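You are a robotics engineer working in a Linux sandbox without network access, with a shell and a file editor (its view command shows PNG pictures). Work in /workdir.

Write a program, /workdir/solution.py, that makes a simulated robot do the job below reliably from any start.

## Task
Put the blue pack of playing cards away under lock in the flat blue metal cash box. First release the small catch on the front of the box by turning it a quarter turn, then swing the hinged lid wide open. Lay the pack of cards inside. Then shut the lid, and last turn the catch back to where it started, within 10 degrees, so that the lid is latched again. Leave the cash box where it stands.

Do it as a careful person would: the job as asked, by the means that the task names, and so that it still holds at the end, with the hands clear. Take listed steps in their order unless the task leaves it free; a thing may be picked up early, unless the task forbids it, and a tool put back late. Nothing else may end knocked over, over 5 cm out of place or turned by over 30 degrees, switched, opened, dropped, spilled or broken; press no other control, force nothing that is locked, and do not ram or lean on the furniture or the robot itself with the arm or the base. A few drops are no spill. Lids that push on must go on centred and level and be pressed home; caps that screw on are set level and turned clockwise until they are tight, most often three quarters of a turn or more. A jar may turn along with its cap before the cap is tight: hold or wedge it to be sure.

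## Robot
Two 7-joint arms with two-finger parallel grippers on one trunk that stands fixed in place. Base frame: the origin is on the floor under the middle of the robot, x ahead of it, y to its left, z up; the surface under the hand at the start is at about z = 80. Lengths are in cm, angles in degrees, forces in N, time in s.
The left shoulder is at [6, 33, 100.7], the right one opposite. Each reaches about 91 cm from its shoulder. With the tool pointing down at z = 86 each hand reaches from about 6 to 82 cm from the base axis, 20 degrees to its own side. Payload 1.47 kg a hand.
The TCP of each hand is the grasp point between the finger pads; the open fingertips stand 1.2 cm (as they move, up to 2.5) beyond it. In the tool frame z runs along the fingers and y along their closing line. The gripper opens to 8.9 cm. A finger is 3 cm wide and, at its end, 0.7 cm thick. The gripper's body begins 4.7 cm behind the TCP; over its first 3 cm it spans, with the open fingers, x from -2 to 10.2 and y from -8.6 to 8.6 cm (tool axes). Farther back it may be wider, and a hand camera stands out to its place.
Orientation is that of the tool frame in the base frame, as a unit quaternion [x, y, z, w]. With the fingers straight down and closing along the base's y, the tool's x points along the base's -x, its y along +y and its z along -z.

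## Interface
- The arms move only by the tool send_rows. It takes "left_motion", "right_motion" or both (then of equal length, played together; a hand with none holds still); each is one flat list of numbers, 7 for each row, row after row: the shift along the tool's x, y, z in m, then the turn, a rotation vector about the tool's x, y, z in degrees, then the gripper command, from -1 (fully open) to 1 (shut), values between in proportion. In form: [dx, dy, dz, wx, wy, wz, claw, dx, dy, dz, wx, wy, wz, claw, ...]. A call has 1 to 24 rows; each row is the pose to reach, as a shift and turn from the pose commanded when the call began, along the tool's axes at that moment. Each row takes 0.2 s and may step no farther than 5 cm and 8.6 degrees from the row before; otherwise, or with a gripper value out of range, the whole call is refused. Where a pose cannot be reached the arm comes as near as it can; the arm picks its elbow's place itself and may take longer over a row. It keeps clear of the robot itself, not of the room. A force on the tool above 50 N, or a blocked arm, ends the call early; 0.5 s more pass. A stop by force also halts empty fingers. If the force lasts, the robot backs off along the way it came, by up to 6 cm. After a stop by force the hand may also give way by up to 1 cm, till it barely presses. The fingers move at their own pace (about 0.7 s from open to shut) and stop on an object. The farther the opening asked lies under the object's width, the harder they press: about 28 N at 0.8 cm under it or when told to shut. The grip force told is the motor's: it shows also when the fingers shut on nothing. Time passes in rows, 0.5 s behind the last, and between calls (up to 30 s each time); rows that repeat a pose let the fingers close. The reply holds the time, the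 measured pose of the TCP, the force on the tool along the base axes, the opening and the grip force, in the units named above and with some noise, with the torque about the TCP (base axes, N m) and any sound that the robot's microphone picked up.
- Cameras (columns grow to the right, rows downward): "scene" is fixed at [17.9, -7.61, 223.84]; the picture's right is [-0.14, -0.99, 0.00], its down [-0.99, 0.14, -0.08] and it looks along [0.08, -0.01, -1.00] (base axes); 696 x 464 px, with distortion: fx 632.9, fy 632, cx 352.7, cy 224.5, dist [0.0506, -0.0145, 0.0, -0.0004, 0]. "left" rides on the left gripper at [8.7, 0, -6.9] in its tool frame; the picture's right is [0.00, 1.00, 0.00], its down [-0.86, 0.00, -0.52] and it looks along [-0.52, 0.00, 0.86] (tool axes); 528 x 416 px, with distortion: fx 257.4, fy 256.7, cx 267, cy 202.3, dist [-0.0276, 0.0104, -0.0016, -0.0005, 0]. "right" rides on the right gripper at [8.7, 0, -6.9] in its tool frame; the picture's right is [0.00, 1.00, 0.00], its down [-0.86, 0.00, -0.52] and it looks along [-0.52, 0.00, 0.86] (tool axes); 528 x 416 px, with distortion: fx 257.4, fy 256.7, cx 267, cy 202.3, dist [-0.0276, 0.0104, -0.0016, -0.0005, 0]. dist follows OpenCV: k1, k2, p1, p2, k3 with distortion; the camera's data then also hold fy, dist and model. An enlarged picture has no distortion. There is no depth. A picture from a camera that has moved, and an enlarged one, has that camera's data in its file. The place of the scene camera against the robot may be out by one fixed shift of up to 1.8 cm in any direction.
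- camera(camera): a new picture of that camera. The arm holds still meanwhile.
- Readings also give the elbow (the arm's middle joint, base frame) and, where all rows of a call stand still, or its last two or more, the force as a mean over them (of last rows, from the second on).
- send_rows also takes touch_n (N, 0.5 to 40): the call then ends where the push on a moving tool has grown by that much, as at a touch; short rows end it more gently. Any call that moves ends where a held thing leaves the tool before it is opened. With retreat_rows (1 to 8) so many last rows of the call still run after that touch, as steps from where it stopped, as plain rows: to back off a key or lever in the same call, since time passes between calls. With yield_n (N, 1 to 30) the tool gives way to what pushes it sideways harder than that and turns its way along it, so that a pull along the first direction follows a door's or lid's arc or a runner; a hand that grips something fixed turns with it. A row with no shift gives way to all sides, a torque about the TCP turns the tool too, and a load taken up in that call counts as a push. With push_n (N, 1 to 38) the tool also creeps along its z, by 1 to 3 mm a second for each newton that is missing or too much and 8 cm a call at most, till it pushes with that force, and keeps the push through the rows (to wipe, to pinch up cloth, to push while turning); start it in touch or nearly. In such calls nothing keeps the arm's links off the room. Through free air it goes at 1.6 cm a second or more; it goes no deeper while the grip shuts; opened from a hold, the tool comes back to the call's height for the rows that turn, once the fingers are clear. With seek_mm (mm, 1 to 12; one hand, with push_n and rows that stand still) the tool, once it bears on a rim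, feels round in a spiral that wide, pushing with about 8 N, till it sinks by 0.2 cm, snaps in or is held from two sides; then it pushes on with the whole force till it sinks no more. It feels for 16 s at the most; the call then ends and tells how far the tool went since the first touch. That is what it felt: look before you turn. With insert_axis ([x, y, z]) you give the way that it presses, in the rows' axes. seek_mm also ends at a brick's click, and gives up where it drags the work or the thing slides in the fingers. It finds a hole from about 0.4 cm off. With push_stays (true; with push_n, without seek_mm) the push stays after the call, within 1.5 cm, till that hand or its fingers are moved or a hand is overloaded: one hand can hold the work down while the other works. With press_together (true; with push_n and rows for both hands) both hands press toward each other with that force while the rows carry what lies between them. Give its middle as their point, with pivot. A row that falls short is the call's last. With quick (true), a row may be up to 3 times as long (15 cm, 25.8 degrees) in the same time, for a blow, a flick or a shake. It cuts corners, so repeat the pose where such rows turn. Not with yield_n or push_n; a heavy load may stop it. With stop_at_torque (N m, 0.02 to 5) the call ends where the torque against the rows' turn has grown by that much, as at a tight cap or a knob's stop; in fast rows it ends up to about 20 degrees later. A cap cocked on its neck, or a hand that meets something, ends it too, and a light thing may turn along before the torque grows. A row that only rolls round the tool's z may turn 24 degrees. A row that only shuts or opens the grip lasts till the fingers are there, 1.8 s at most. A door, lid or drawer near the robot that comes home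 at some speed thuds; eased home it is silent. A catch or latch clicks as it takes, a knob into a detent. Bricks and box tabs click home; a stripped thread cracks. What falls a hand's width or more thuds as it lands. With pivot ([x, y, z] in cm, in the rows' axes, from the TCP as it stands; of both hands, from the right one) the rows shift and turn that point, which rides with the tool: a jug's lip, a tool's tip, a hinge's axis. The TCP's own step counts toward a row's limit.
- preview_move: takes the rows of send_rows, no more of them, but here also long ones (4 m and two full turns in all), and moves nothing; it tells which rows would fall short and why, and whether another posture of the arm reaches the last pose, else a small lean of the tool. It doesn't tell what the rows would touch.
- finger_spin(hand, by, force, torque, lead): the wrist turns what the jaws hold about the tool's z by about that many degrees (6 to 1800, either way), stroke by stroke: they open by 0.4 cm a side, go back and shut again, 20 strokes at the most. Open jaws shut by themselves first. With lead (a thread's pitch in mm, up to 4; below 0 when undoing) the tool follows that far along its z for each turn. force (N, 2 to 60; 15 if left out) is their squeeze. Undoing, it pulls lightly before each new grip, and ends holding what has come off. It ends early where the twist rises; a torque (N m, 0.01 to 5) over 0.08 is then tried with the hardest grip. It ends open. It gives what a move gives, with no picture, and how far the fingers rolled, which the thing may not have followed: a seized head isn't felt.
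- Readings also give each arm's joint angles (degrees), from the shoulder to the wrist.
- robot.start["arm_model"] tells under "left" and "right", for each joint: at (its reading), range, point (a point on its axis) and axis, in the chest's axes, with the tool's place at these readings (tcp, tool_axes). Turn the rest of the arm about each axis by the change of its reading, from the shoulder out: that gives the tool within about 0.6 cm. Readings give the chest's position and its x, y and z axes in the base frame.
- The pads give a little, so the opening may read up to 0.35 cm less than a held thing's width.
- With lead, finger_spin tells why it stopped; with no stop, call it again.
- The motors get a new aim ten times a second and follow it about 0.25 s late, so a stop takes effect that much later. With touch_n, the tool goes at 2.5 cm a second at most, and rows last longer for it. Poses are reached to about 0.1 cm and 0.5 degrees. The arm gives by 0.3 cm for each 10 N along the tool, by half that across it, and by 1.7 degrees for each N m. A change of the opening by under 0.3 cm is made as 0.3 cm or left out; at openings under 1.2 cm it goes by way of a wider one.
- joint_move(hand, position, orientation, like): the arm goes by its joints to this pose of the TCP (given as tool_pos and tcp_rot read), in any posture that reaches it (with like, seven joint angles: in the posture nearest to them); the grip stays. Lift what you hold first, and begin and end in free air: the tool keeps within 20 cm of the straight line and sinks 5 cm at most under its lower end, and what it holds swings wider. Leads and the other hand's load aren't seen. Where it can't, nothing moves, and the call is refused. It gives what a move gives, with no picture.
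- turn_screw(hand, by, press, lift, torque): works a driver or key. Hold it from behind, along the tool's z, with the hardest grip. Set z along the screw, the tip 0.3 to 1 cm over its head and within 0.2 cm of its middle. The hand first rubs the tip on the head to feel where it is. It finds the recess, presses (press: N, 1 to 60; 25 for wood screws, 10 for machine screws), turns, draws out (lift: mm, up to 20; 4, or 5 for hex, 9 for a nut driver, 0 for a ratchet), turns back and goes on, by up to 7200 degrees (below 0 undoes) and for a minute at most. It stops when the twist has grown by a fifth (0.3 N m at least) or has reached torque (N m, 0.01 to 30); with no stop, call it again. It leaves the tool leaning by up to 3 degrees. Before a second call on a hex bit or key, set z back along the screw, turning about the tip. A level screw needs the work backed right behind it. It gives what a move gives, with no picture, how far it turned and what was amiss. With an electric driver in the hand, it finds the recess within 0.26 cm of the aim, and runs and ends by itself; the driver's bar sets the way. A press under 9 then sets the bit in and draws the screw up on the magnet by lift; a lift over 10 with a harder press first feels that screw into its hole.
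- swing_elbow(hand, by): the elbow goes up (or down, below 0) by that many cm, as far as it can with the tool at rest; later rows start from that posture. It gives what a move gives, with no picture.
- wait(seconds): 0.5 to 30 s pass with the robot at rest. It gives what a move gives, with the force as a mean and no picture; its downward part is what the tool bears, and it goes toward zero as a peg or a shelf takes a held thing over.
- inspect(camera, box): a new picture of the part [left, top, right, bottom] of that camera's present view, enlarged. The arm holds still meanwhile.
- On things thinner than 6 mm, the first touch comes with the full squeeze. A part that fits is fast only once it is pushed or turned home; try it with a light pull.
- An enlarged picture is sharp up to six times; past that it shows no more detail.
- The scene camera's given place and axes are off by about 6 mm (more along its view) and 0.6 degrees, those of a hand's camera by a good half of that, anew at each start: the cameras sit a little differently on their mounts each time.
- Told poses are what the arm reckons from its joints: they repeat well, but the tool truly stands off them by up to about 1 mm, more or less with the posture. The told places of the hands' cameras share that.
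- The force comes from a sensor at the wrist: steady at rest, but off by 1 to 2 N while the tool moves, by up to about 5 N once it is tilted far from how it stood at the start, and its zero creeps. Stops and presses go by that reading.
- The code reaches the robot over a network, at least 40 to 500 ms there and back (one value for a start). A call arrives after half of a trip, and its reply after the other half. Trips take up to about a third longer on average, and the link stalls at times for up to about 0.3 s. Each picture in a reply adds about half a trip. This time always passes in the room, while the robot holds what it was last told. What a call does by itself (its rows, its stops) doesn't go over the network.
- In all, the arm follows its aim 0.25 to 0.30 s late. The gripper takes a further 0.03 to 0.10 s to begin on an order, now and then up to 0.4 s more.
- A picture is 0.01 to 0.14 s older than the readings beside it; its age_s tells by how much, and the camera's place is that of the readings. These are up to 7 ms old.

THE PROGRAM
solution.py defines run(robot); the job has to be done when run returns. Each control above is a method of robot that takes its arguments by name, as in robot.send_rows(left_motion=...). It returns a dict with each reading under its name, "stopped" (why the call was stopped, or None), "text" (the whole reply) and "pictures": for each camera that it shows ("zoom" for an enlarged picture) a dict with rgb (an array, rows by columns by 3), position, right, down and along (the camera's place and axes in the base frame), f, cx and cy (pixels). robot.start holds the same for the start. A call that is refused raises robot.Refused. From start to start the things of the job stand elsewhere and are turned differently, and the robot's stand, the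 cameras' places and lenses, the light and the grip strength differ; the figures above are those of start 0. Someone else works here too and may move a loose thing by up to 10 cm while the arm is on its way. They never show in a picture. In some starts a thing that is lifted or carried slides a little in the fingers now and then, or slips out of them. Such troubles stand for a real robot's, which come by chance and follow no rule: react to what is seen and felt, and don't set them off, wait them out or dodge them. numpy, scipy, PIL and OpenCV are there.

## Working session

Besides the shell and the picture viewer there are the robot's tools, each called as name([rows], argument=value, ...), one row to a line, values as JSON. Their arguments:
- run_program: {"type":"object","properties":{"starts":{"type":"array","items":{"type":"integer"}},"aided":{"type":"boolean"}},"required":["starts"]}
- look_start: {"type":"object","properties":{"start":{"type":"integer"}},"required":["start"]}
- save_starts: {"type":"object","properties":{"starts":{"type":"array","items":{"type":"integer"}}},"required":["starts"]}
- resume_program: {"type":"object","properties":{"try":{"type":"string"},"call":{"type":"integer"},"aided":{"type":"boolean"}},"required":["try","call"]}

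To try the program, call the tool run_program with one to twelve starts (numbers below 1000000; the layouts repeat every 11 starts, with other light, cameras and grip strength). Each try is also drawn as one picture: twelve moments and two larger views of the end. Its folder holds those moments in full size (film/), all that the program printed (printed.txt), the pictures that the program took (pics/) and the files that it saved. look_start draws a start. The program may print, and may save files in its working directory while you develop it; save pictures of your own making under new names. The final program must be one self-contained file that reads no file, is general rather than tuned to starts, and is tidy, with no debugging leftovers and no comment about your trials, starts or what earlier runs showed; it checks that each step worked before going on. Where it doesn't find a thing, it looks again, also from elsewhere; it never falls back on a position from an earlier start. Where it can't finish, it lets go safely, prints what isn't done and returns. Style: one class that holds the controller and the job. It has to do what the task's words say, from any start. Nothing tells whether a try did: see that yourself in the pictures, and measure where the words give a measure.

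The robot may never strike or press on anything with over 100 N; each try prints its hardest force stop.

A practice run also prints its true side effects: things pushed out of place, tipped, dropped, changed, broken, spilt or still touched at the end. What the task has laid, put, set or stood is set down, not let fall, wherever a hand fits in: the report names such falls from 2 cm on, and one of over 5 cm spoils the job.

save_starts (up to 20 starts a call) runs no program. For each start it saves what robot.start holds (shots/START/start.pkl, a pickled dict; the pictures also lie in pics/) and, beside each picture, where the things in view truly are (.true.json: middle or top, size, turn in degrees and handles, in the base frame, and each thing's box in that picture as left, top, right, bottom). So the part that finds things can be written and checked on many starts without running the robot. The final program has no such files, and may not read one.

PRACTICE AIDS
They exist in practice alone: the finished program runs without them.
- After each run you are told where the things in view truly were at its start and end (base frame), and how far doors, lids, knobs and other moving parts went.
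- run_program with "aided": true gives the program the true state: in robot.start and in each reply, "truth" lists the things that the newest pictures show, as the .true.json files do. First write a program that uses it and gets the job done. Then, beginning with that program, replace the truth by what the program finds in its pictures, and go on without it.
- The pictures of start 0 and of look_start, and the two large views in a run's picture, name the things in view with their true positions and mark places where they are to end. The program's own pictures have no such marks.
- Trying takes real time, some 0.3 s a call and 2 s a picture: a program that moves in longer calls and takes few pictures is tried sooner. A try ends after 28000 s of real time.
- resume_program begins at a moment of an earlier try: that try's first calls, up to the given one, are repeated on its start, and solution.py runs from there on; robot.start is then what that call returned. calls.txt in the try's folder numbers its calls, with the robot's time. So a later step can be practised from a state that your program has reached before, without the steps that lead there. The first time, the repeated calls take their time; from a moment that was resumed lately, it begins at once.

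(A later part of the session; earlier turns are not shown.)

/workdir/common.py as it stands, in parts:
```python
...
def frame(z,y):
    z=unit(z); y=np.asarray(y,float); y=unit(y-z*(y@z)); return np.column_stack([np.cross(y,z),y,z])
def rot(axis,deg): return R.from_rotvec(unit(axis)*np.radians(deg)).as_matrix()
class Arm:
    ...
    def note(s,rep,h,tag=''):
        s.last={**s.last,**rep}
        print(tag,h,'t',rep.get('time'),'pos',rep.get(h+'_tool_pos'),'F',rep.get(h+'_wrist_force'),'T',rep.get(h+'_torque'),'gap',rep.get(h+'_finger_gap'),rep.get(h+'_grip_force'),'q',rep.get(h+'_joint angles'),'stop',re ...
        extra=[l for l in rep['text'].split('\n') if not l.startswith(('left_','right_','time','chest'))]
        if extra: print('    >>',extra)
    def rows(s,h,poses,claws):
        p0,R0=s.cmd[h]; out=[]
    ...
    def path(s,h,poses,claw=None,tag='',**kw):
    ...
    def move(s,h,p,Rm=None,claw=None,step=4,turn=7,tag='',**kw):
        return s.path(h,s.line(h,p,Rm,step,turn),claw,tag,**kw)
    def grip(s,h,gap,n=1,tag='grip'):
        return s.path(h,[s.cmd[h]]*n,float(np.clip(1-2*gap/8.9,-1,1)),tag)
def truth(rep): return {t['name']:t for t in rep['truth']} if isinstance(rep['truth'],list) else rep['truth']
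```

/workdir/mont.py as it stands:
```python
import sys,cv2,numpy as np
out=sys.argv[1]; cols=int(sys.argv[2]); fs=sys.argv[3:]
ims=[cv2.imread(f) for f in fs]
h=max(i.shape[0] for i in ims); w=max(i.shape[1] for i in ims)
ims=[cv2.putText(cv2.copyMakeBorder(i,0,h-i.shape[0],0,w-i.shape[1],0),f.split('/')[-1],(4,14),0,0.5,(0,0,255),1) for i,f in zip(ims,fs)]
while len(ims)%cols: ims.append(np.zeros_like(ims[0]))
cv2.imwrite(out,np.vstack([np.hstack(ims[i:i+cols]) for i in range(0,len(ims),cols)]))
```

```bash
cd /workdir; grep -v "joints allow a turn about the tool's z of: \[[-0-9., ]*\]\"\]" runs/004_start9/printed.txt | cut -c1-190 | head -70; python3 mont.py tmp/m.png 3 $(ls runs/004_start9/pics/*.png | grep -v 000_ | sed -n '1p;2p;3p;4p;7p;11p')
```

```text
 right t 1.7 pos [34.92, -35.09, 122.01] F [0.1, 0.2, 0.0] T [-0.03, 0.03, -0.01] gap 8.88 0.1 q [60.9, -39.4, -32.9, 98.8, -22.0, 114.0, -155.0] stop None
 left t 4.5 pos [41.55, 19.06, 86.04] F [0.1, 0.2, 0.2] T [-0.03, 0.01, 0.0] gap 8.88 0.0 q [49.1, -8.1, -27.7, 144.0, -5.4, 43.4, -154.4] stop None
grip left t 6.9 pos [41.59, 19.09, 86.05] F [-0.1, 0.3, 0.2] T [-0.05, -0.01, 0.0] gap 0.0 11.4 q [49.0, -8.1, -27.7, 144.0, -5.5, 43.3, -154.4] stop None
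 left t 8.2 pos [41.58, 19.08, 83.43] F [-0.1, 0.1, 0.1] T [-0.02, -0.02, 0.01] gap 0.0 11.3 q [49.3, -4.1, -28.1, 145.5, -3.1, 38.3, -156.2] stop None
touch left t 10.7 pos [41.64, 19.06, 82.43] F [-0.2, 0.1, 0.4] T [-0.03, -0.03, 0.01] gap 0.0 11.7 q [49.3, -2.3, -28.0, 145.9, -1.9, 36.3, -157.2] stop stopped in row 7 (left hand): the for
    >> ["left joints allow a turn about the tool's z of: [10.0, -330.0]", "stopped in row 7 (left hand): the force on the tool changed by as much as was asked; the commanded pose now lies on
wait left t 12.3 pos [41.65, 19.06, 82.43] F [-0.2, 0.1, 0.2] T [-0.02, -0.03, 0.0] gap 0.0 11.1 q [49.3, -2.3, -28.0, 145.9, -1.9, 36.2, -157.2] stop None
 left t 13.5 pos [41.49, 19.08, 83.98] F [-0.2, 0.2, 0.1] T [-0.03, -0.02, 0.0] gap 0.0 11.7 q [48.9, -5.2, -27.7, 145.5, -3.8, 39.2, -155.7] stop None
grip left t 15.4 pos [41.51, 19.06, 83.98] F [-0.2, 0.1, 0.0] T [-0.03, -0.03, 0.0] gap 1.0 0.1 q [48.9, -5.2, -27.7, 145.4, -3.8, 39.2, -155.7] stop None
 left t 16.7 pos [41.54, 19.07, 83.52] F [0.2, 0.2, 0.3] T [-0.03, 0.04, 0.0] gap 1.0 0.1 q [49.0, -4.4, -27.7, 145.6, -3.3, 38.4, -156.1] stop None
touch left t 19.1 pos [41.62, 19.11, 82.51] F [0.3, 0.3, 0.4] T [-0.06, 0.02, 0.0] gap 1.0 0.0 q [48.9, -2.5, -27.7, 145.9, -2.0, 36.4, -157.2] stop stopped in row 7 (left hand): the force o
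    >> ["left joints allow a turn about the tool's z of: [20.0, -330.0]", "stopped in row 7 (left hand): the force on the tool changed by as much as was asked; the commanded pose now lies on
wait left t 20.7 pos [41.52, 19.11, 82.52] F [0.0, 0.1, 0.2] T [-0.02, 0.01, 0.0] gap 1.0 0.1 q [48.9, -2.8, -27.7, 146.1, -2.2, 36.3, -157.0] stop None
 left t 22.0 pos [41.53, 19.15, 83.98] F [-0.1, -0.1, 0.1] T [0.01, -0.02, 0.0] gap 1.0 0.1 q [48.5, -5.2, -27.4, 145.5, -3.8, 39.1, -155.8] stop None
grip left t 24.0 pos [41.53, 19.15, 83.96] F [0.0, 0.0, -0.1] T [0.0, -0.01, -0.01] gap 3.0 0.1 q [48.5, -5.1, -27.4, 145.4, -3.7, 39.2, -155.8] stop None
 left t 25.3 pos [41.51, 19.09, 83.5] F [0.0, -0.1, 0.1] T [0.0, 0.0, 0.01] gap 3.0 0.0 q [48.6, -4.3, -27.4, 145.6, -3.2, 38.3, -156.1] stop None
touch left t 27.7 pos [41.54, 19.1, 82.49] F [0.0, 0.0, 0.2] T [-0.01, -0.01, 0.0] gap 3.0 0.2 q [48.6, -2.6, -27.4, 146.0, -2.0, 36.3, -157.0] stop stopped in row 7 (left hand): the force o
    >> ["left joints allow a turn about the tool's z of: [20.0, -330.0]", "stopped in row 7 (left hand): the force on the tool changed by as much as was asked; the commanded pose now lies on
wait left t 29.2 pos [41.54, 19.1, 82.49] F [-0.1, 0.2, 0.2] T [-0.03, -0.01, 0.0] gap 3.0 0.1 q [48.6, -2.6, -27.4, 146.1, -2.1, 36.3, -157.0] stop None
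 left t 30.5 pos [41.55, 19.14, 83.99] F [0.0, 0.3, -0.2] T [-0.05, 0.0, 0.0] gap 3.0 0.1 q [48.2, -5.1, -27.1, 145.4, -3.7, 39.2, -155.8] stop None
grip left t 32.4 pos [41.57, 19.13, 84.0] F [0.2, 0.5, -0.2] T [-0.07, 0.03, 0.0] gap 5.0 0.1 q [48.3, -5.1, -27.1, 145.3, -3.7, 39.2, -155.9] stop None
 left t 33.6 pos [41.6, 19.09, 83.54] F [0.0, 0.4, 0.3] T [-0.07, -0.01, 0.0] gap 5.0 0.1 q [48.3, -4.3, -27.2, 145.5, -3.1, 38.4, -156.2] stop None
touch left t 36.3 pos [41.61, 19.08, 82.28] F [-0.1, 0.1, 0.4] T [-0.02, -0.01, 0.0] gap 5.0 0.0 q [48.3, -2.1, -27.1, 146.0, -1.7, 35.9, -157.4] stop stopped in row 8 (left hand): the force
    >> ["left joints allow a turn about the tool's z of: [10.0, -330.0]", "stopped in row 8 (left hand): the force on the tool changed by as much as was asked; the commanded pose now lies on
wait left t 37.8 pos [41.61, 19.07, 82.28] F [0.1, 0.1, 0.3] T [-0.02, 0.01, 0.0] gap 5.0 0.0 q [48.3, -2.1, -27.1, 146.0, -1.7, 35.9, -157.3] stop None
 left t 39.1 pos [41.59, 19.11, 84.02] F [0.1, 0.1, 0.1] T [-0.01, 0.01, 0.0] gap 5.0 0.1 q [47.9, -5.1, -26.8, 145.3, -3.6, 39.2, -155.9] stop None
grip left t 41.0 pos [41.59, 19.11, 84.0] F [0.0, 0.1, -0.2] T [-0.01, 0.0, 0.0] gap 6.6 0.1 q [47.9, -5.0, -26.8, 145.3, -3.6, 39.2, -155.9] stop None
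 left t 42.3 pos [41.62, 19.13, 83.53] F [0.0, 0.2, -0.1] T [-0.03, 0.0, 0.0] gap 6.6 0.1 q [48.0, -4.3, -26.8, 145.5, -3.1, 38.3, -156.3] stop None
touch left t 45.3 pos [41.58, 19.1, 81.96] F [0.0, 0.1, 0.5] T [-0.03, 0.0, 0.01] gap 6.6 0.0 q [48.0, -1.6, -26.7, 146.2, -1.3, 35.3, -157.6] stop stopped in row 10 (left hand): the force o
    >> ["left joints allow a turn about the tool's z of: [10.0, -330.0]", "stopped in row 10 (left hand): the force on the tool changed by as much as was asked; the commanded pose now lies o
wait left t 46.8 pos [41.58, 19.11, 81.96] F [-0.1, 0.1, 0.4] T [-0.01, 0.01, 0.01] gap 6.6 0.0 q [48.0, -1.6, -26.8, 146.2, -1.3, 35.3, -157.6] stop None
 left t 48.0 pos [41.63, 19.12, 84.0] F [0.0, 0.3, 0.3] T [-0.06, 0.0, 0.0] gap 6.6 0.1 q [47.5, -5.0, -26.4, 145.3, -3.5, 39.1, -156.0] stop None
grip left t 50.0 pos [41.63, 19.13, 83.97] F [-0.1, 0.3, 0.0] T [-0.04, -0.02, 0.0] gap 8.88 0.2 q [47.6, -4.9, -26.4, 145.2, -3.5, 39.2, -156.0] stop None
 left t 51.3 pos [41.62, 19.11, 83.54] F [-0.3, 0.3, -0.1] T [-0.05, -0.05, 0.0] gap 8.88 0.1 q [47.6, -4.2, -26.5, 145.5, -3.0, 38.3, -156.4] stop None
touch left t 55.0 pos [41.61, 19.13, 81.23] F [0.1, 0.2, 0.5] T [0.01, -0.01, 0.0] gap 8.88 0.1 q [47.6, -0.3, -26.3, 146.4, -0.3, 33.8, -158.5] stop stopped in row 14 (left hand): the force
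    >> ["left joints allow a turn about the tool's z of: [10.0, -330.0]", "stopped in row 14 (left hand): the force on the tool changed by as much as was asked; the commanded pose now lies o
wait left t 56.6 pos [41.61, 19.13, 81.23] F [-0.1, 0.1, 0.5] T [0.0, -0.01, 0.0] gap 8.88 0.0 q [47.6, -0.3, -26.3, 146.5, -0.3, 33.8, -158.4] stop None
 left t 57.9 pos [41.59, 19.15, 83.95] F [0.1, 0.1, 0.3] T [-0.02, 0.01, 0.0] gap 8.88 0.0 q [47.1, -4.9, -25.9, 145.4, -3.5, 39.1, -156.1] stop None
 left t 59.9 pos [41.6, 19.13, 100.05] F [-0.1, 0.0, -0.1] T [0.0, -0.01, 0.0] gap 8.88 0.1 q [45.6, -19.7, -21.5, 129.8, -7.6, 68.5, -151.9] stop None
 left t 62.3 pos [25.52, -2.95, 94.88] F [0.0, 0.3, 0.2] T [0.04, -0.02, -0.03] gap 3.08 0.1 q [41.1, -18.3, 37.6, 144.7, -45.3, 49.4, -71.4] stop None
 left t 64.3 pos [24.64, -2.87, 83.92] F [0.5, 0.3, 0.0] T [0.12, -0.05, -0.04] gap 3.08 0.1 q [52.1, 29.9, 45.8, 139.8, -89.0, 99.6, -17.0] stop None
      truth {'catch': (0.0, [31.5, -2.7, 83.3], None), 'x lid': (-0.0, [39.6, -2.9, 87.5], None), 'h box': (None, [40.3, -2.9, 82.6], -90.0)}
 left t 67.7 pos [28.26, -2.85, 83.24] F [-0.2, 0.2, -0.1] T [0.12, -0.08, -0.01] gap 3.08 0.1 q [49.0, 29.7, 42.4, 140.3, -94.5, 96.5, -17.8] stop None
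      truth {'catch': (0.0, [31.5, -2.7, 83.3], None), 'x lid': (-0.0, [39.6, -2.9, 87.5], None), 'h box': (None, [40.3, -2.9, 82.6], -90.0)}
grip left t 71.1 pos [28.23, -2.86, 83.25] F [-0.2, 0.2, 0.3] T [0.14, 0.09, -0.02] gap 0.6 21.1 q [49.0, 29.7, 42.5, 140.4, -94.5, 96.5, -17.8] stop None
wait left t 72.6 pos [28.23, -2.86, 83.25] F [-0.3, 0.2, 0.0] T [0.11, -0.15, -0.03] gap 0.6 20.8 q [49.0, 29.7, 42.5, 140.4, -94.5, 96.5, -17.8] stop None
      truth {'catch': (0.0, [31.5, -2.7, 83.3], None), 'x lid': (-0.0, [39.6, -2.9, 87.5], None), 'h box': (None, [40.3, -2.9, 82.6], -90.0)}
turn10 left t 75.3 pos [28.23, -2.81, 83.24] F [-0.2, 1.0, 0.5] T [0.09, -0.21, 0.01] gap 0.6 20.8 q [48.6, 28.8, 42.5, 142.1, -96.4, 95.6, -7.2] stop None
      truth {'catch': (10.0, [31.5, -2.7, 83.2], None), 'x lid': (-0.0, [39.6, -2.9, 87.5], None), 'h box': (None, [40.3, -2.9, 82.6], -90.0)}
turn20 left t 77.8 pos [28.25, -2.77, 83.23] F [-1.0, 1.2, 0.6] T [0.09, -0.24, 0.06] gap 0.6 21.3 q [48.4, 28.2, 42.4, 143.7, -98.5, 95.2, 3.6] stop None
turn30 left t 79.8 pos [28.25, -2.72, 83.2] F [-0.4, 0.5, 0.0] T [0.1, -0.12, 0.01] gap 0.6 21.1 q [48.4, 28.1, 42.2, 145.0, -100.5, 95.6, 14.3] stop None
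      truth {'catch': (29.9, [31.5, -2.6, 83.1], None), 'x lid': (-0.0, [39.6, -2.9, 87.5], None), 'h box': (None, [40.3, -2.9, 82.6], -90.0)}
turn40 left t 82.4 pos [28.25, -2.68, 83.17] F [0.0, 0.6, 0.2] T [0.11, -0.08, 0.0] gap 0.6 21.1 q [48.8, 28.6, 41.8, 146.0, -102.5, 96.8, 25.2] stop None
turn50 left t 84.3 pos [28.24, -2.59, 83.13] F [0.0, -0.5, 0.1] T [0.11, -0.08, -0.01] gap 0.6 21.5 q [47.7, 29.7, 42.7, 147.0, -104.7, 98.9, 36.2] stop None
      truth {'catch': (50.1, [31.5, -2.5, 83.0], None), 'x lid': (-0.0, [39.6, -2.8, 87.5], None), 'h box': (None, [40.3, -2.9, 82.6], -90.0)}
turn60 left t 86.9 pos [28.24, -2.56, 83.09] F [-0.3, 0.3, 0.0] T [0.12, -0.07, -0.02] gap 0.6 20.7 q [48.5, 31.1, 42.0, 147.5, -106.4, 101.3, 47.3] stop None
turn70 left t 88.7 pos [28.23, -2.54, 83.02] F [-0.6, 1.4, 2.7] T [0.14, -0.11, 0.0] gap 0.6 21.3 q [49.5, 33.0, 41.1, 147.6, -108.0, 104.4, 58.5] stop None
      truth {'catch': (70.1, [31.5, -2.5, 82.9], None), 'x lid': (-0.0, [39.6, -2.9, 87.5], None), 'h box': (None, [40.3, -2.9, 82.6], -90.0)}
turn80 left t 91.4 pos [28.23, -2.53, 82.97] F [-0.5, 0.9, 3.3] T [0.15, -0.06, -0.02] gap 0.6 20.9 q [50.5, 35.0, 40.3, 147.4, -109.0, 107.5, 69.2] stop None
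turn90 left t 93.3 pos [28.23, -2.52, 82.94] F [-0.5, 1.3, 2.9] T [0.23, -0.2, 0.0] gap 0.6 20.6 q [51.4, 37.2, 39.5, 146.7, -109.7, 110.7, 80.1] stop None
      truth {'catch': (90.0, [31.5, -2.5, 82.8], None), 'x lid': (-0.0, [39.6, -2.9, 87.5], None), 'h box': (None, [40.3, -2.9, 82.6], -90.0)}
grip left t 95.8 pos [28.25, -2.53, 82.83] F [-0.1, 0.3, -0.2] T [0.12, -0.1, -0.03] gap 3.0 0.0 q [51.5, 37.4, 39.4, 146.7, -109.8, 110.8, 80.2] stop None
 left t 97.1 pos [24.23, -2.48, 82.83] F [0.0, 0.3, -0.1] T [0.14, -0.09, -0.04] gap 3.0 0.0 q [55.9, 39.7, 42.7, 145.5, -103.3, 114.5, 81.6] stop None
      truth {'catch': (90.0, [31.5, -2.5, 82.8], None), 'x lid': (-0.0, [39.6, -2.9, 87.5], None), 'h box': (None, [40.3, -2.9, 82.6], -90.0)}
```

View /workdir/tmp/m.png

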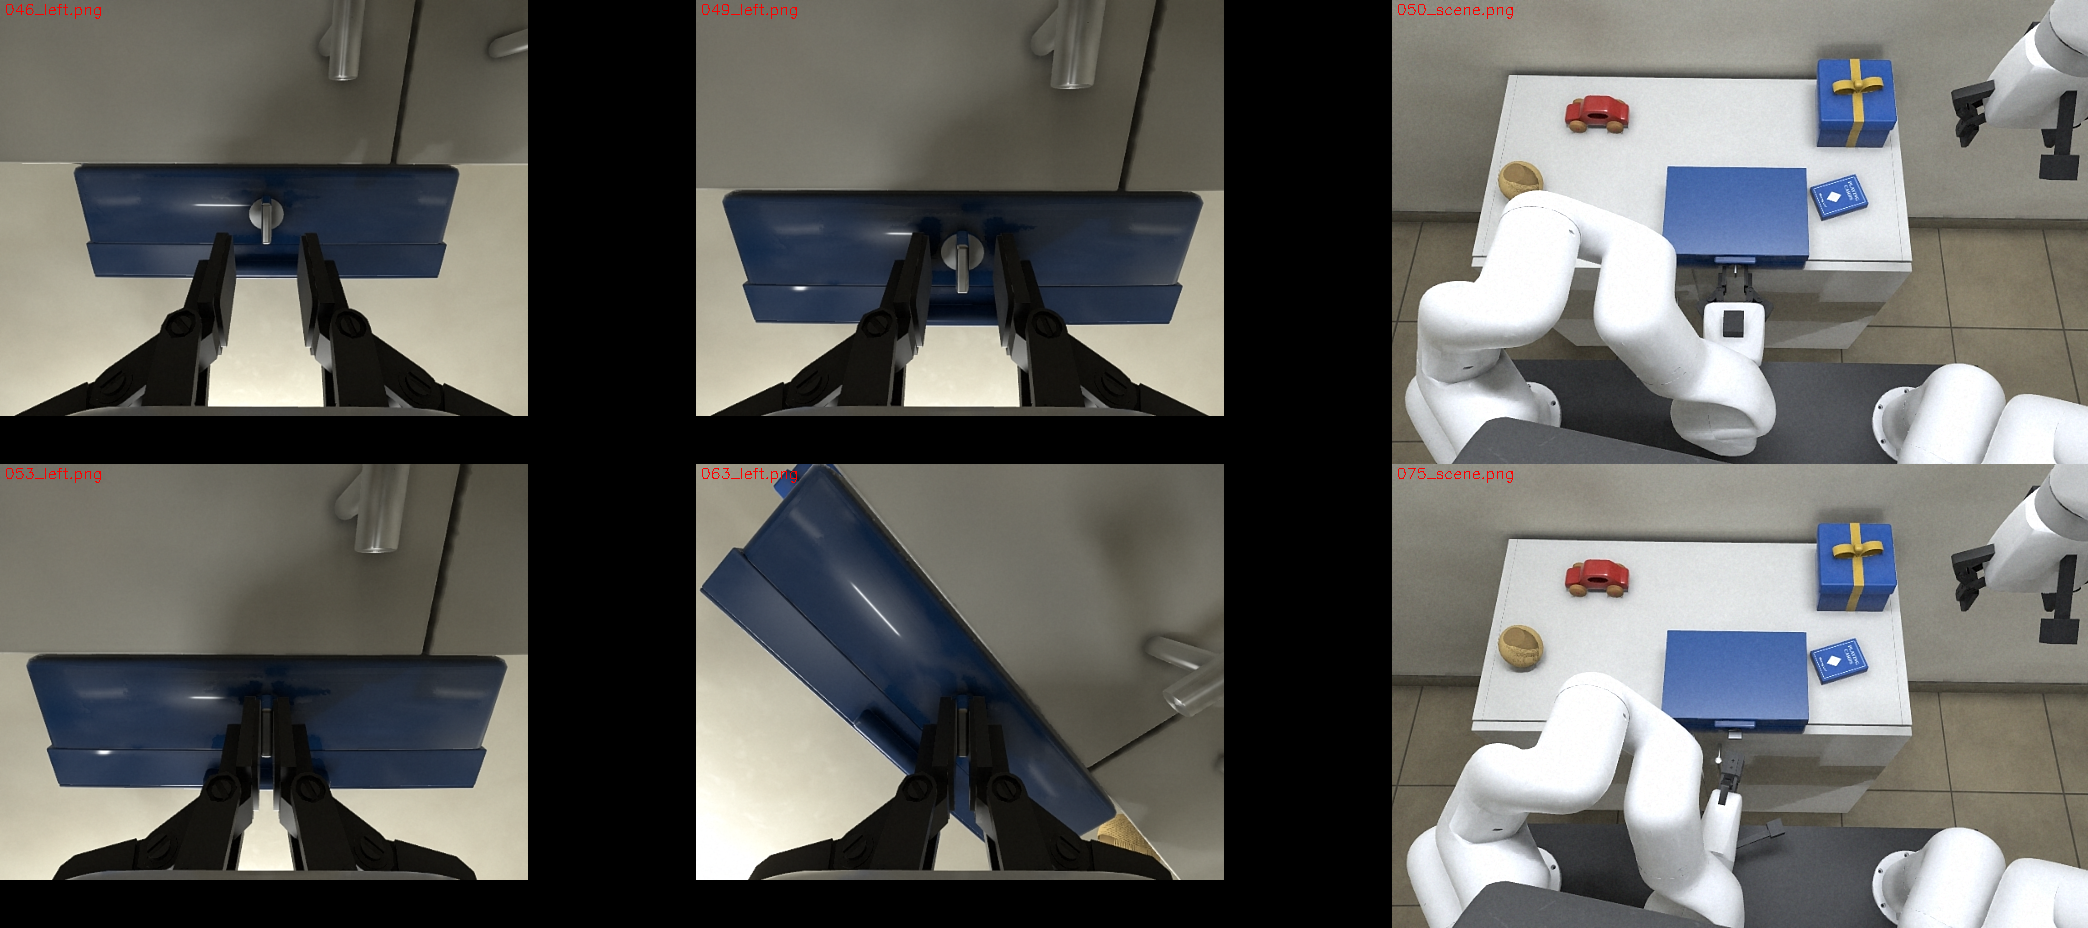

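```bash
cd /workdir; tail -3 runs/004_start9/calls.txt; python3 - <<'EOF'
s=open('common.py').read()
s=s.replace("""        print(tag,h,'t',rep.get('time'),'pos',rep.get(h+'_tool_pos'),'F',rep.get(h+'_wrist_force'),'T',rep.get(h+'_torque'),'gap',rep.get(h+'_finger_gap'),rep.get(h+'_grip_force'),'q',rep.get(h+'_joint angles'),'stop',rep.get('stopped'))
        extra=[l for l in rep['text'].split('\\n') if not l.startswith(('left_','right_','time','chest'))]
""","""        print(tag,h[0],rep.get(h+'_tool_pos'),'F',rep.get(h+'_wrist_force'),'gap',rep.get(h+'_finger_gap'),'q',[int(v) for v in rep.get(h+'_joint angles')])
        extra=[l for l in rep['text'].split('\\n') if not l.startswith(('left_','right_','time','chest','left joints','right joints'))]
""")
open('common.py','w').write(s)
EOF
cat > ex3.py <<'EOF'
def show(rep):
    T=truth(rep)
    print('      truth',{k[-5:]:(v.get('now'),v['centre']) for k,v in T.items() if 'cash' in k})
def run(robot):
    a=Arm(robot)
    c=np.array([31.6,-2.9,82.9]); piv=np.array([48.6,-2.9,85.3])
    h='left'
    a.claw[h]=1-2*2.4/8.9
    Rm=rot([0,0,1],-12)@frame([1,0,0],[0,0,-1])
    a.move(h,[25,-2.5,86.8],Rm)
    show(robot.camera(camera=h))
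    a.move(h,[27.5,-2.5,86.8],Rm)
    a.move(h,[29.5,-2.5,86.8],Rm,step=0.1,touch_n=2,tag='touch')
    show(robot.camera(camera=h))
    a.move(h,a.cmd[h][0]-[0.15,0,0])
    a.grip(h,0,2)
    show(robot.camera(camera=h))
    g=a.cmd[h][0].copy()
    at=lambda an:(piv+rot([0,1,0],an)@(g-piv),rot([0,1,0],an)@Rm)
    for an in (2,4,6): a.path(h,[at(an-1),at(an),at(an),at(an),at(an)],tag=f'lid{an}')
    show(robot.camera(camera=h))
    a.grip(h,2.4,2)
    a.note(robot.wait(seconds=1),h,'wait')
    show(robot.camera(camera=h))
    a.path(h,[at(6)]*3,claw=1)
    for an in range(16,107,10):
        an=min(an,103)
        a.path(h,[at(an-7),at(an-3.5),at(an),at(an),at(an),at(an)],tag=f'lid{an}')
        if an in(46,86,103): 
            show(robot.camera(camera=h)); robot.camera(camera='scene')
            a.grip(h,2.4,2); show(robot.camera(camera=h)); a.grip(h,0,2)
    a.grip(h,2.4,2)
    a.move(h,a.cmd[h][0]-a.cmd[h][1][:,2]*4)
    a.move(h,[42,-2.9,112],frame([0,0,-1],[0,1,0]),claw=-1)
    show(robot.camera(camera=h)); robot.camera(camera='scene')
EOF
cat common.py ex3.py > solution.py
```

```text
58 97.1 s send_rows
59 97.7 s camera
60 98.4 s camera
```

resume_program(try="004_start9", call=58, aided=true)

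```text
start 9: the program ran to its end; ended at 177 s after 46 calls; force stops 0; side effects: cash box tipped; cash box was pushed out of place; picture: runs/005_start9/film.png
truly, at the start (base frame, cm): cash box catch middle [31.5, -2.7, 83.3], turned to 0.0 degrees (shut 0.0, open 90.0); cash box lid middle [39.6, -2.9, 87.5], turned to -0.0 degrees (shut 0.0, open 105.0); pack of cards middle [46.0, -22.1, 80.9], turned -161.0 degrees; cash box middle [40.3, -2.9, 82.6], turned -90.0 degrees; box lid middle [64.0, -25.0, 89.7], turned 90.0 degrees
truly, at the end (base frame, cm): cash box catch middle [39.8, -2.5, 97.2], turned to 90.0 degrees (shut 0.0, open 90.0); cash box lid middle [45.5, -2.7, 89.7], turned to 0.0 degrees (shut 0.0, open 105.0); pack of cards middle [46.0, -22.1, 80.9], turned -161.0 degrees; cash box top [38.5, -2.9, 88.4], turned -88.0 degrees; cash box middle [40.8, -2.8, 88.4], turned -88.0 degrees; box lid middle [64.0, -25.0, 89.7], turned 90.0 degrees; gift box middle [64.0, -25.0, 84.8], turned 90.0 degrees
truly, parts that move: cash box catch turns from 0 (shut) to 90 (open) degrees: 0 at the start, 0 to 90 on the way, 90 at the end; cash box lid turns from 0 (shut) to 105 (open) degrees: -0 at the start, -0 to 0.1 on the way, 0 at the end; left stock cupboard door turns from 0 (shut) to 108 (open) degrees: 0 at the start, 0 to 0 on the way, 0 at the end; right stock cupboard door turns from 0 (shut) to 108 (open) degrees: 0 at the start, 0 to 0 on the way, 0 at the end
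9, 46]
lid36 l [33.38, -2.62, 98.21] F [0.6, 0.3, -8.9] gap 0.88 q [33, -23, 28, 149, -70, 28, 24]
lid46 l [35.8, -2.63, 100.72] F [0.2, 0.8, -10.7] gap 0.92 q [39, -22, 16, 145, -49, 27, 1]
      truth {'catch': (90.0, [34.2, -2.5, 96.5]), 'x lid': (0.1, [42.1, -2.8, 91.4]), 'h box': (None, [38.2, -2.7, 88.6])}
grip l [35.81, -2.6, 100.74] F [-0.7, -0.3, 0.2] gap 2.36 q [39, -22, 16, 145, -49, 27, 0]
      truth {'catch': (90.0, [33.7, -2.6, 96.1]), 'x lid': (-0.0, [41.7, -3.0, 91.3]), 'h box': (None, [37.9, -3.0, 88.4])}
grip l [35.86, -2.57, 100.53] F [-0.2, 2.4, -1.5] gap 0.92 q [39, -21, 16, 145, -49, 27, 0]
lid56 l [38.77, -2.66, 102.89] F [-0.1, 0.4, 0.1] gap 0.0 q [45, -18, 6, 137, -30, 32, -20]
    >> ['stopped in row 5 (left hand): the held thing left the tool; the commanded pose is now the measured one']
lid66 l [41.91, -2.56, 103.97] F [0.1, 0.6, -0.2] gap 0.0 q [48, -12, -1, 127, -14, 40, -36]
lid76 l [45.23, -2.54, 104.89] F [0.0, 0.5, 0.0] gap 0.0 q [48, -4, -6, 114, 0, 51, -48]
lid86 l [48.72, -2.51, 105.14] F [0.2, 0.5, -0.2] gap 0.0 q [45, 6, -9, 98, 8, 65, -56]
      truth {'catch': (90.0, [39.8, -2.5, 97.2]), 'x lid': (0.0, [45.5, -2.7, 89.7]), 'h box': (None, [40.8, -2.8, 88.4])}
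grip l [48.72, -2.51, 105.14] F [0.1, 0.4, -0.4] gap 2.4 q [45, 6, -9, 98, 8, 65, -56]
      truth {'catch': (90.0, [39.8, -2.5, 97.2]), 'x lid': (0.0, [45.5, -2.7, 89.7]), 'h box': (None, [40.8, -2.8, 88.4])}
grip l [48.72, -2.51, 105.14] F [0.1, 0.7, -0.4] gap 0.0 q [45, 6, -9, 98, 8, 65, -56]
lid96 l [52.17, -2.49, 104.85] F [0.0, 0.4, 0.0] gap 0.0 q [39, 19, -9, 79, 16, 80, -61]
lid103 l [54.5, -2.53, 104.28] F [0.0, 0.2, 0.2] gap 0.0 q [34, 31, -8, 62, 21, 92, -61]
      truth {'catch': (90.0, [39.8, -2.5, 97.2]), 'x lid': (0.0, [45.5, -2.7, 89.7]), 'h box': (None, [40.8, -2.8, 88.4])}
grip l [54.58, -2.55, 104.3] F [-0.3, 0.4, -0.1] gap 2.4 q [34, 31, -8, 61, 21, 92, -61]
      truth {'catch': (90.0, [39.8, -2.5, 97.2]), 'x lid': (0.0, [45.5, -2.7, 89.7]), 'h box': (None, [40.8, -2.8, 88.4])}
grip l [54.58, -2.55, 104.3] F [-0.2, 0.4, 0.1] gap 0.0 q [34, 31, -8, 61, 21, 92, -61]
grip l [54.58, -2.55, 104.3] F [-0.3, 0.3, 0.0] gap 2.4 q [34, 31, -8, 61, 21, 92, -61]
 l [55.45, -1.66, 108.02] F [0.1, 0.1, -0.2] gap 2.4 q [32, 36, -8, 48, 21, 101, -60]
 l [41.98, -2.89, 111.81] F [-0.2, 0.3, -0.3] gap 8.84 q [43, 7, 1, 83, 0, 89, -135]
      truth {'catch': (90.0, [39.8, -2.5, 97.2]), 'x lid': (0.0, [45.5, -2.7, 89.7]), 'h box': (None, [40.8, -2.8, 88.4])}
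```

```bash
cd /workdir; head -22 runs/005_start9/printed.txt | cut -c1-170; ls runs/005_start9/pics/*.png | tr '\n' ' ';  python3 mont.py tmp/m.png 2 $(ls runs/005_start9/pics/*.png | grep -v 000_ | tail -15 | sed -n '3p;4p;6p;7p')
```

```text
 l [24.98, -2.5, 86.82] F [-0.3, 0.2, -0.1] gap 2.4 q [50, 30, 48, 149, -102, 109, 76]
      truth {'catch': (90.0, [31.5, -2.5, 82.8]), 'x lid': (-0.0, [39.6, -2.9, 87.5]), 'h box': (None, [40.3, -2.9, 82.6])}
 l [27.54, -2.49, 86.82] F [0.2, 0.5, -0.3] gap 2.4 q [47, 28, 45, 149, -106, 107, 76]
touch l [28.83, -2.56, 86.78] F [-0.4, 0.4, 0.0] gap 2.4 q [46, 27, 44, 149, -108, 105, 75]
    >> ["stopped in row 16 (left hand): the force on the tool changed by as much as was asked; the commanded pose now lies on the row's line, as far along as the tool got
      truth {'catch': (90.0, [31.5, -2.5, 82.8]), 'x lid': (-0.0, [39.6, -2.9, 87.5]), 'h box': (None, [40.3, -2.9, 82.6])}
 l [28.69, -2.59, 86.79] F [0.0, 0.5, 0.0] gap 2.4 q [46, 27, 44, 149, -108, 105, 75]
grip l [28.71, -2.58, 86.83] F [-0.1, 0.5, 2.3] gap 0.8 q [46, 27, 44, 149, -108, 105, 75]
      truth {'catch': (90.0, [31.5, -2.5, 82.8]), 'x lid': (-0.0, [39.6, -2.9, 87.5]), 'h box': (None, [40.3, -2.9, 82.6])}
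lid2 l [28.73, -2.53, 87.36] F [-0.6, 1.5, -6.2] gap 0.8 q [44, 23, 46, 151, -107, 100, 74]
lid4 l [28.81, -2.55, 88.09] F [-0.2, 0.5, -6.2] gap 0.8 q [41, 19, 48, 151, -105, 96, 72]
lid6 l [28.94, -2.5, 88.86] F [0.8, 0.5, -7.2] gap 0.8 q [39, 14, 50, 152, -104, 90, 71]
      truth {'catch': (90.0, [31.3, -2.5, 84.5]), 'x lid': (0.1, [39.9, -2.8, 88.3]), 'h box': (None, [40.0, -2.8, 83.5])}
grip l [28.84, -2.52, 88.78] F [-1.8, 0.6, -5.2] gap 2.52 q [39, 15, 50, 152, -104, 90, 71]
wait l [28.86, -2.53, 88.79] F [-1.3, 1.0, -5.3] gap 2.52 q [39, 15, 50, 152, -104, 90, 71]
      truth {'catch': (90.0, [31.3, -2.5, 83.6]), 'x lid': (0.1, [39.7, -2.8, 87.9]), 'h box': (None, [40.1, -2.8, 83.1])}
 l [28.95, -2.53, 88.81] F [0.0, 0.7, -0.4] gap 0.8 q [39, 14, 50, 152, -104, 90, 71]
lid16 l [29.82, -2.58, 92.28] F [-0.7, 1.9, -5.9] gap 0.8 q [33, -7, 49, 153, -96, 61, 61]
lid26 l [31.38, -2.55, 95.31] F [0.3, 0.9, -7.7] gap 0.8 q [31, -20, 40, 152, -86, 39, 46]
lid36 l [33.38, -2.62, 98.21] F [0.6, 0.3, -8.9] gap 0.88 q [33, -23, 28, 149, -70, 28, 24]
lid46 l [35.8, -2.63, 100.72] F [0.2, 0.8, -10.7] gap 0.92 q [39, -22, 16, 145, -49, 27, 1]
      truth {'catch': (90.0, [34.2, -2.5, 96.5]), 'x lid': (0.1, [42.1, -2.8, 91.4]), 'h box': (None, [38.2, -2.7, 88.6])}
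runs/005_start9/pics/077_left.png runs/005_start9/pics/081_left.png runs/005_start9/pics/084_left.png runs/005_start9/pics/089_left.png runs/005_start9/pics/093_left.png runs/005_start9/pics/101_left.png runs/005_start9/pics/102_scene.png runs/005_start9/pics/104_left.png runs/005_start9/pics/112_left.png runs/005_start9/pics/113_scene.png runs/005_start9/pics/115_left.png runs/005_start9/pics/120_left.png runs/005_start9/pics/121_scene.png runs/005_start9/pics/123_left.png runs/005_start9/pics/129_left.png runs/005_start9/pics/130_scene.png 
```

View /workdir/tmp/m.png

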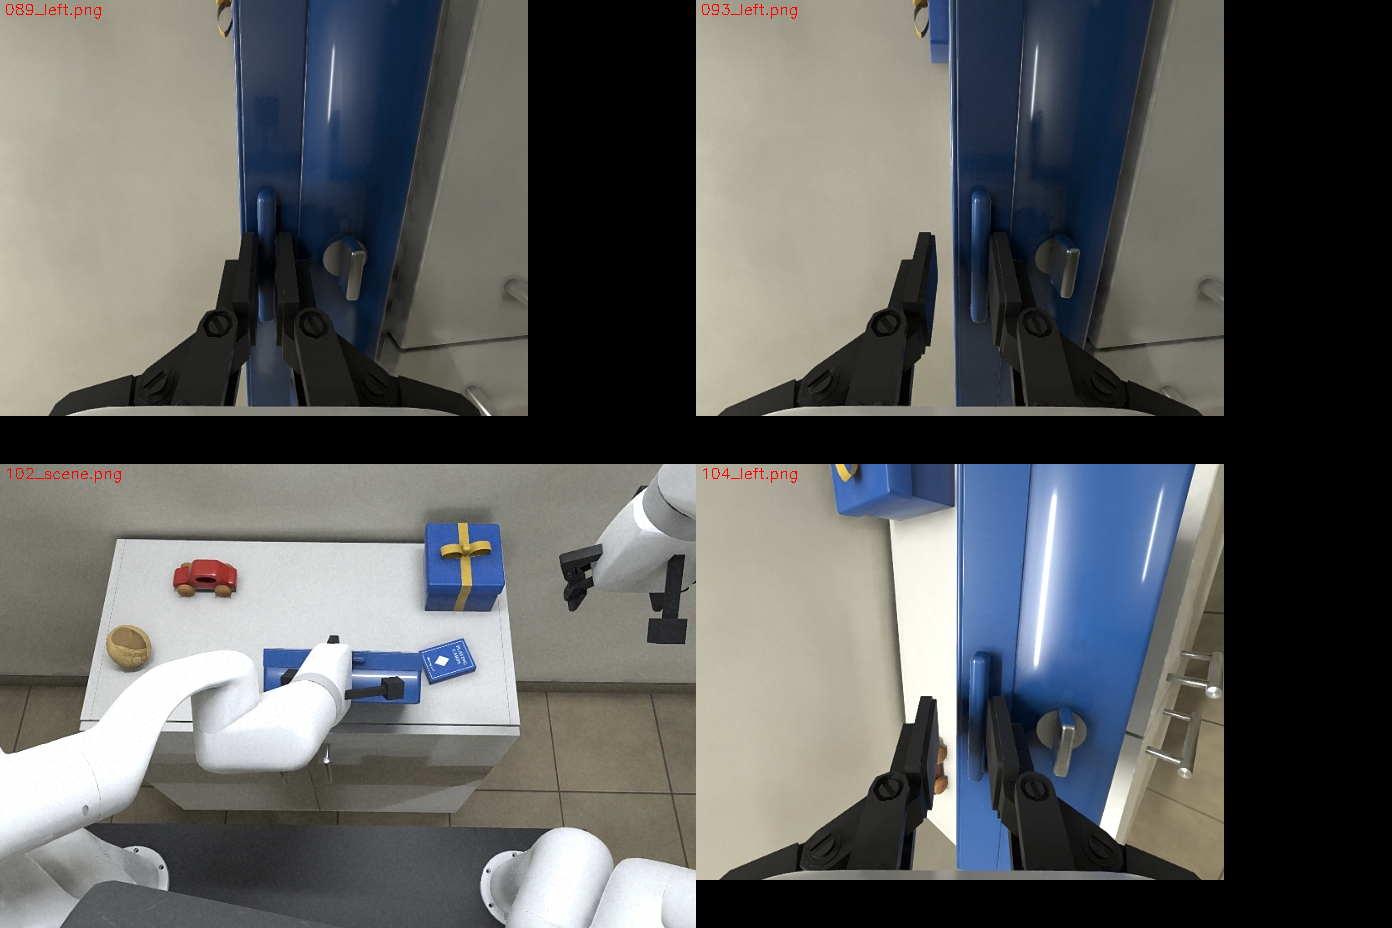

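```bash
cd /workdir; cat > ex4.py <<'EOF'
def show(rep):
    T=truth(rep)
    print('      truth',{k[-5:]:(v.get('now'),v['centre']) for k,v in T.items() if 'cash' in k})
def run(robot):
    a=Arm(robot)
    c=np.array([31.6,-2.9,82.9]); piv=np.array([48.6,-2.9,85.3])
    h='left'
    a.claw[h]=1-2*1.0/8.9
    Rm=rot([0,0,1],-5)@frame([1,0,0],[0,0,-1])
    a.move(h,[25,-2.7,84.8],Rm)
    a.move(h,[28.7,-2.7,84.8],Rm,step=0.5,touch_n=3)
    show(robot.camera(camera=h))
    for gap in (1.4,1.8,2.2,2.6,3.0,3.6,4.2):
        z=max(84.8,83.2+0.7+gap/2)
        r=a.path(h,[(np.array([28.7,-2.7,z]),Rm)]*4,claw=1-2*gap/8.9,tag=f'gap{gap}')
        print('   grip',r['left_grip_force'],r['left_torque'])
        show(robot.camera(camera=h))
    for gap in (3.0,2.0,1.0):
        z=max(84.8,83.2+0.7+gap/2)
        r=a.path(h,[(np.array([28.7,-2.7,z]),Rm)]*4,claw=1-2*gap/8.9,tag=f'gap{gap}')
        show(robot.camera(camera=h))
EOF
cat common.py ex4.py > solution.py
```

```text
(no output)
```

resume_program(try="004_start9", call=58, aided=true)

```text
start 9: the program ran to its end; ended at 128 s after 23 calls; force stops 0; side effects: cash box catch is still touched; picture: runs/006_start9/film.png
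truly, at the start (base frame, cm): cash box catch middle [31.5, -2.7, 83.3], turned to 0.0 degrees (shut 0.0, open 90.0); cash box lid middle [39.6, -2.9, 87.5], turned to -0.0 degrees (shut 0.0, open 105.0); pack of cards middle [46.0, -22.1, 80.9], turned -161.0 degrees; cash box middle [40.3, -2.9, 82.6], turned -90.0 degrees; box lid middle [64.0, -25.0, 89.7], turned 90.0 degrees
truly, at the end (base frame, cm): cash box catch middle [32.2, -2.6, 82.8], turned to 90.0 degrees (shut 0.0, open 90.0); cash box lid middle [40.4, -2.9, 87.5], turned to -0.0 degrees (shut 0.0, open 105.0); pack of cards middle [46.0, -22.1, 80.9], turned -161.0 degrees; cash box middle [41.1, -2.9, 82.6], turned -90.0 degrees; gift box middle [64.0, -25.0, 84.8], turned 90.0 degrees; box lid middle [64.0, -25.0, 89.7], turned 90.0 degrees; right stock cupboard door middle [32.7, -14.9, 44.1], turned to 0.0 degrees (shut 0.0, open 108.0); ball of jute twine middle [47.0, 37.0, 83.7], turned 90.0 degrees; toy car middle [63.0, 25.1, 83.1], turned 90.0 degrees
truly, parts that move: cash box catch turns from 0 (shut) to 90 (open) degrees: 0 at the start, 0 to 90 on the way, 90 at the end; cash box lid turns from 0 (shut) to 105 (open) degrees: -0 at the start, -0 to -0 on the way, -0 at the end; right stock cupboard door turns from 0 (shut) to 108 (open) degrees: 0 at the start, 0 to 0 on the way, 0 at the end
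[31.9, -2.6, 82.8]), 'x lid': (-0.0, [40.1, -2.9, 87.5]), 'h box': (None, [40.8, -2.9, 82.6])}
gap1.4 l [28.49, -2.71, 84.81] F [-3.0, -0.7, -0.9] gap 1.4 q [50, 35, 42, 142, -102, 111, 76]
   grip 0.7 [0.13, 0.01, -0.03]
      truth {'catch': (90.0, [32.1, -2.6, 82.8]), 'x lid': (-0.0, [40.3, -2.9, 87.5]), 'h box': (None, [40.9, -2.9, 82.6])}
gap1.8 l [28.54, -2.76, 84.87] F [-3.9, 0.7, 1.6] gap 1.8 q [49, 35, 42, 142, -102, 110, 76]
   grip 0.0 [0.15, -0.03, -0.02]
      truth {'catch': (90.0, [32.1, -2.6, 82.8]), 'x lid': (-0.0, [40.3, -2.9, 87.5]), 'h box': (None, [41.0, -2.9, 82.6])}
gap2.2 l [28.53, -2.75, 85.05] F [-2.9, 0.7, 1.5] gap 2.16 q [50, 35, 42, 142, -102, 111, 76]
   grip 0.1 [0.16, -0.05, 0.01]
      truth {'catch': (90.0, [32.2, -2.6, 82.8]), 'x lid': (-0.0, [40.3, -2.9, 87.5]), 'h box': (None, [41.0, -2.9, 82.6])}
gap2.6 l [28.52, -2.75, 85.27] F [-3.0, 0.9, 1.1] gap 2.52 q [50, 35, 42, 143, -102, 111, 76]
   grip 0.1 [0.16, -0.08, -0.01]
      truth {'catch': (90.0, [32.2, -2.6, 82.8]), 'x lid': (-0.0, [40.3, -2.9, 87.5]), 'h box': (None, [41.0, -2.9, 82.6])}
gap3.0 l [28.58, -2.72, 85.47] F [-3.1, 1.0, 1.6] gap 3.0 q [49, 34, 43, 143, -102, 110, 76]
   grip 0.0 [0.16, -0.13, -0.01]
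      truth {'catch': (90.0, [32.2, -2.6, 82.8]), 'x lid': (-0.0, [40.3, -2.9, 87.5]), 'h box': (None, [41.0, -2.9, 82.6])}
gap3.6 l [28.6, -2.71, 85.71] F [-2.7, 0.2, 1.3] gap 3.6 q [49, 34, 43, 143, -102, 110, 75]
   grip 0.0 [0.14, -0.04, 0.0]
      truth {'catch': (90.0, [32.2, -2.6, 82.8]), 'x lid': (-0.0, [40.3, -2.9, 87.5]), 'h box': (None, [41.0, -2.9, 82.6])}
gap4.2 l [28.65, -2.71, 86.04] F [-1.3, 0.5, 1.2] gap 4.16 q [49, 33, 43, 143, -102, 110, 75]
   grip 0.1 [0.14, -0.13, -0.02]
      truth {'catch': (90.0, [32.2, -2.6, 82.8]), 'x lid': (-0.0, [40.3, -2.9, 87.5]), 'h box': (None, [41.0, -2.9, 82.6])}
gap3.0 l [28.59, -2.71, 85.47] F [-1.9, 1.3, 2.1] gap 2.96 q [49, 34, 42, 143, -102, 110, 76]
      truth {'catch': (90.0, [32.2, -2.6, 82.8]), 'x lid': (-0.0, [40.3, -2.9, 87.5]), 'h box': (None, [41.0, -2.9, 82.6])}
gap2.0 l [28.58, -2.71, 84.94] F [-2.7, 0.7, 1.1] gap 1.92 q [50, 35, 42, 142, -102, 111, 76]
      truth {'catch': (90.0, [32.2, -2.6, 82.8]), 'x lid': (-0.0, [40.4, -2.9, 87.5]), 'h box': (None, [41.0, -2.9, 82.6])}
gap1.0 l [28.62, -2.69, 84.83] F [-1.9, 1.3, -1.0] gap 0.84 q [50, 35, 42, 142, -103, 111, 76]
      truth {'catch': (90.0, [32.2, -2.6, 82.8]), 'x lid': (-0.0, [40.4, -2.9, 87.5]), 'h box': (None, [41.1, -2.9, 82.6])}
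```

```bash
cd /workdir; head -4 runs/006_start9/printed.txt | cut -c1-170;  python3 mont.py tmp/m.png 3 $(ls runs/006_start9/pics/*.png | grep -v 000_ | tail -11 | sed -n '1p;4p;8p')
```

```text
 l [24.99, -2.7, 84.86] F [0.1, 0.4, 0.0] gap 1.0 q [54, 37, 44, 141, -97, 114, 78]
 l [28.01, -2.72, 84.78] F [-0.1, 0.3, -0.1] gap 1.0 q [50, 36, 42, 142, -102, 112, 76]
    >> ["stopped in row 8 (left hand): the force on the tool changed by as much as was asked; the commanded pose now lies on the row's line, as far along as the tool got"
      truth {'catch': (90.0, [31.9, -2.6, 82.8]), 'x lid': (-0.0, [40.1, -2.9, 87.5]), 'h box': (None, [40.8, -2.9, 82.6])}
```

View /workdir/tmp/m.png

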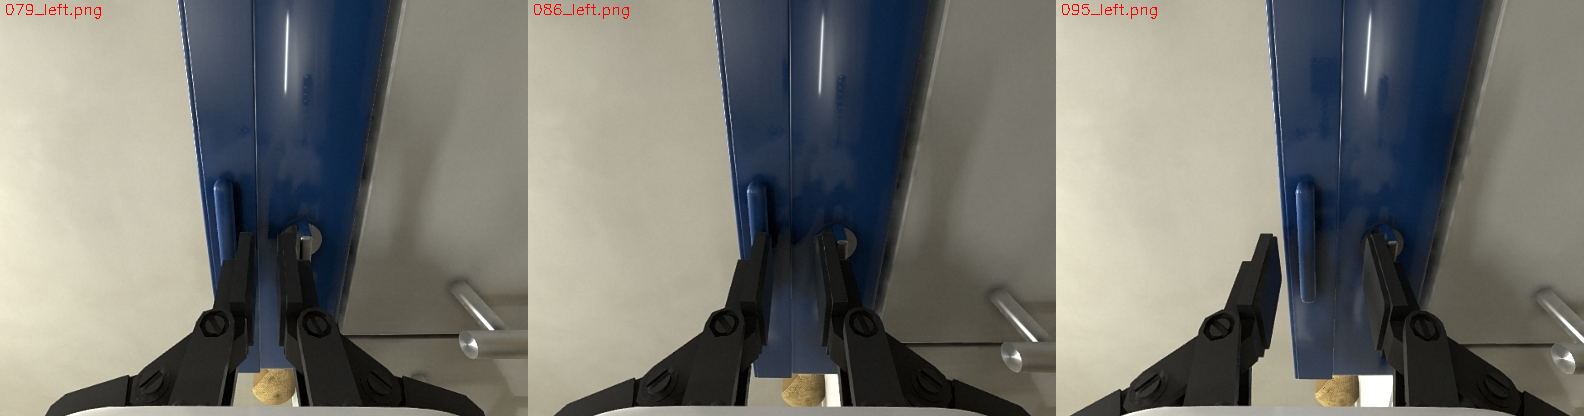

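```bash
cd /workdir; cat > ex4.py <<'EOF'
def show(rep):
    T=truth(rep)
    print('      truth',{k[-5:]:(v.get('now'),v['centre']) for k,v in T.items() if 'cash' in k})
def run(robot):
    a=Arm(robot)
    c=np.array([31.6,-2.9,82.9]); piv=np.array([48.6,-2.9,85.3])
    h='left'
    a.claw[h]=1
    Rm=rot([0,0,1],-5)@frame([1,0,0],[0,0,-1])
    a.move(h,[25,-2.7,85],Rm)
    a.move(h,[26.5,-2.7,85],Rm)
    a.move(h,[28.75,-2.7,85],Rm,step=0.15,touch_n=2.5)
    show(robot.camera(camera=h))
    for gap in (1.3,1.7,2.1,2.6,3.0,3.6,4.2):
        z=max(85,83.2+1.2+gap/2)
        r=a.path(h,[(np.array([28.75,-2.7,z]),Rm)]*4,claw=1-2*gap/8.9,tag=f'gap{gap}')
        print('   grip',r['left_grip_force'],r['left_torque'])
        show(robot.camera(camera=h))
    for gap in (3.0,2.0,1.0):
        z=max(85,83.2+1.2+gap/2)
        r=a.path(h,[(np.array([28.75,-2.7,z]),Rm)]*4,claw=1-2*gap/8.9,tag=f'gap{gap}')
        show(robot.camera(camera=h))
EOF
cat common.py ex4.py > solution.py
```

```text
(no output)
```

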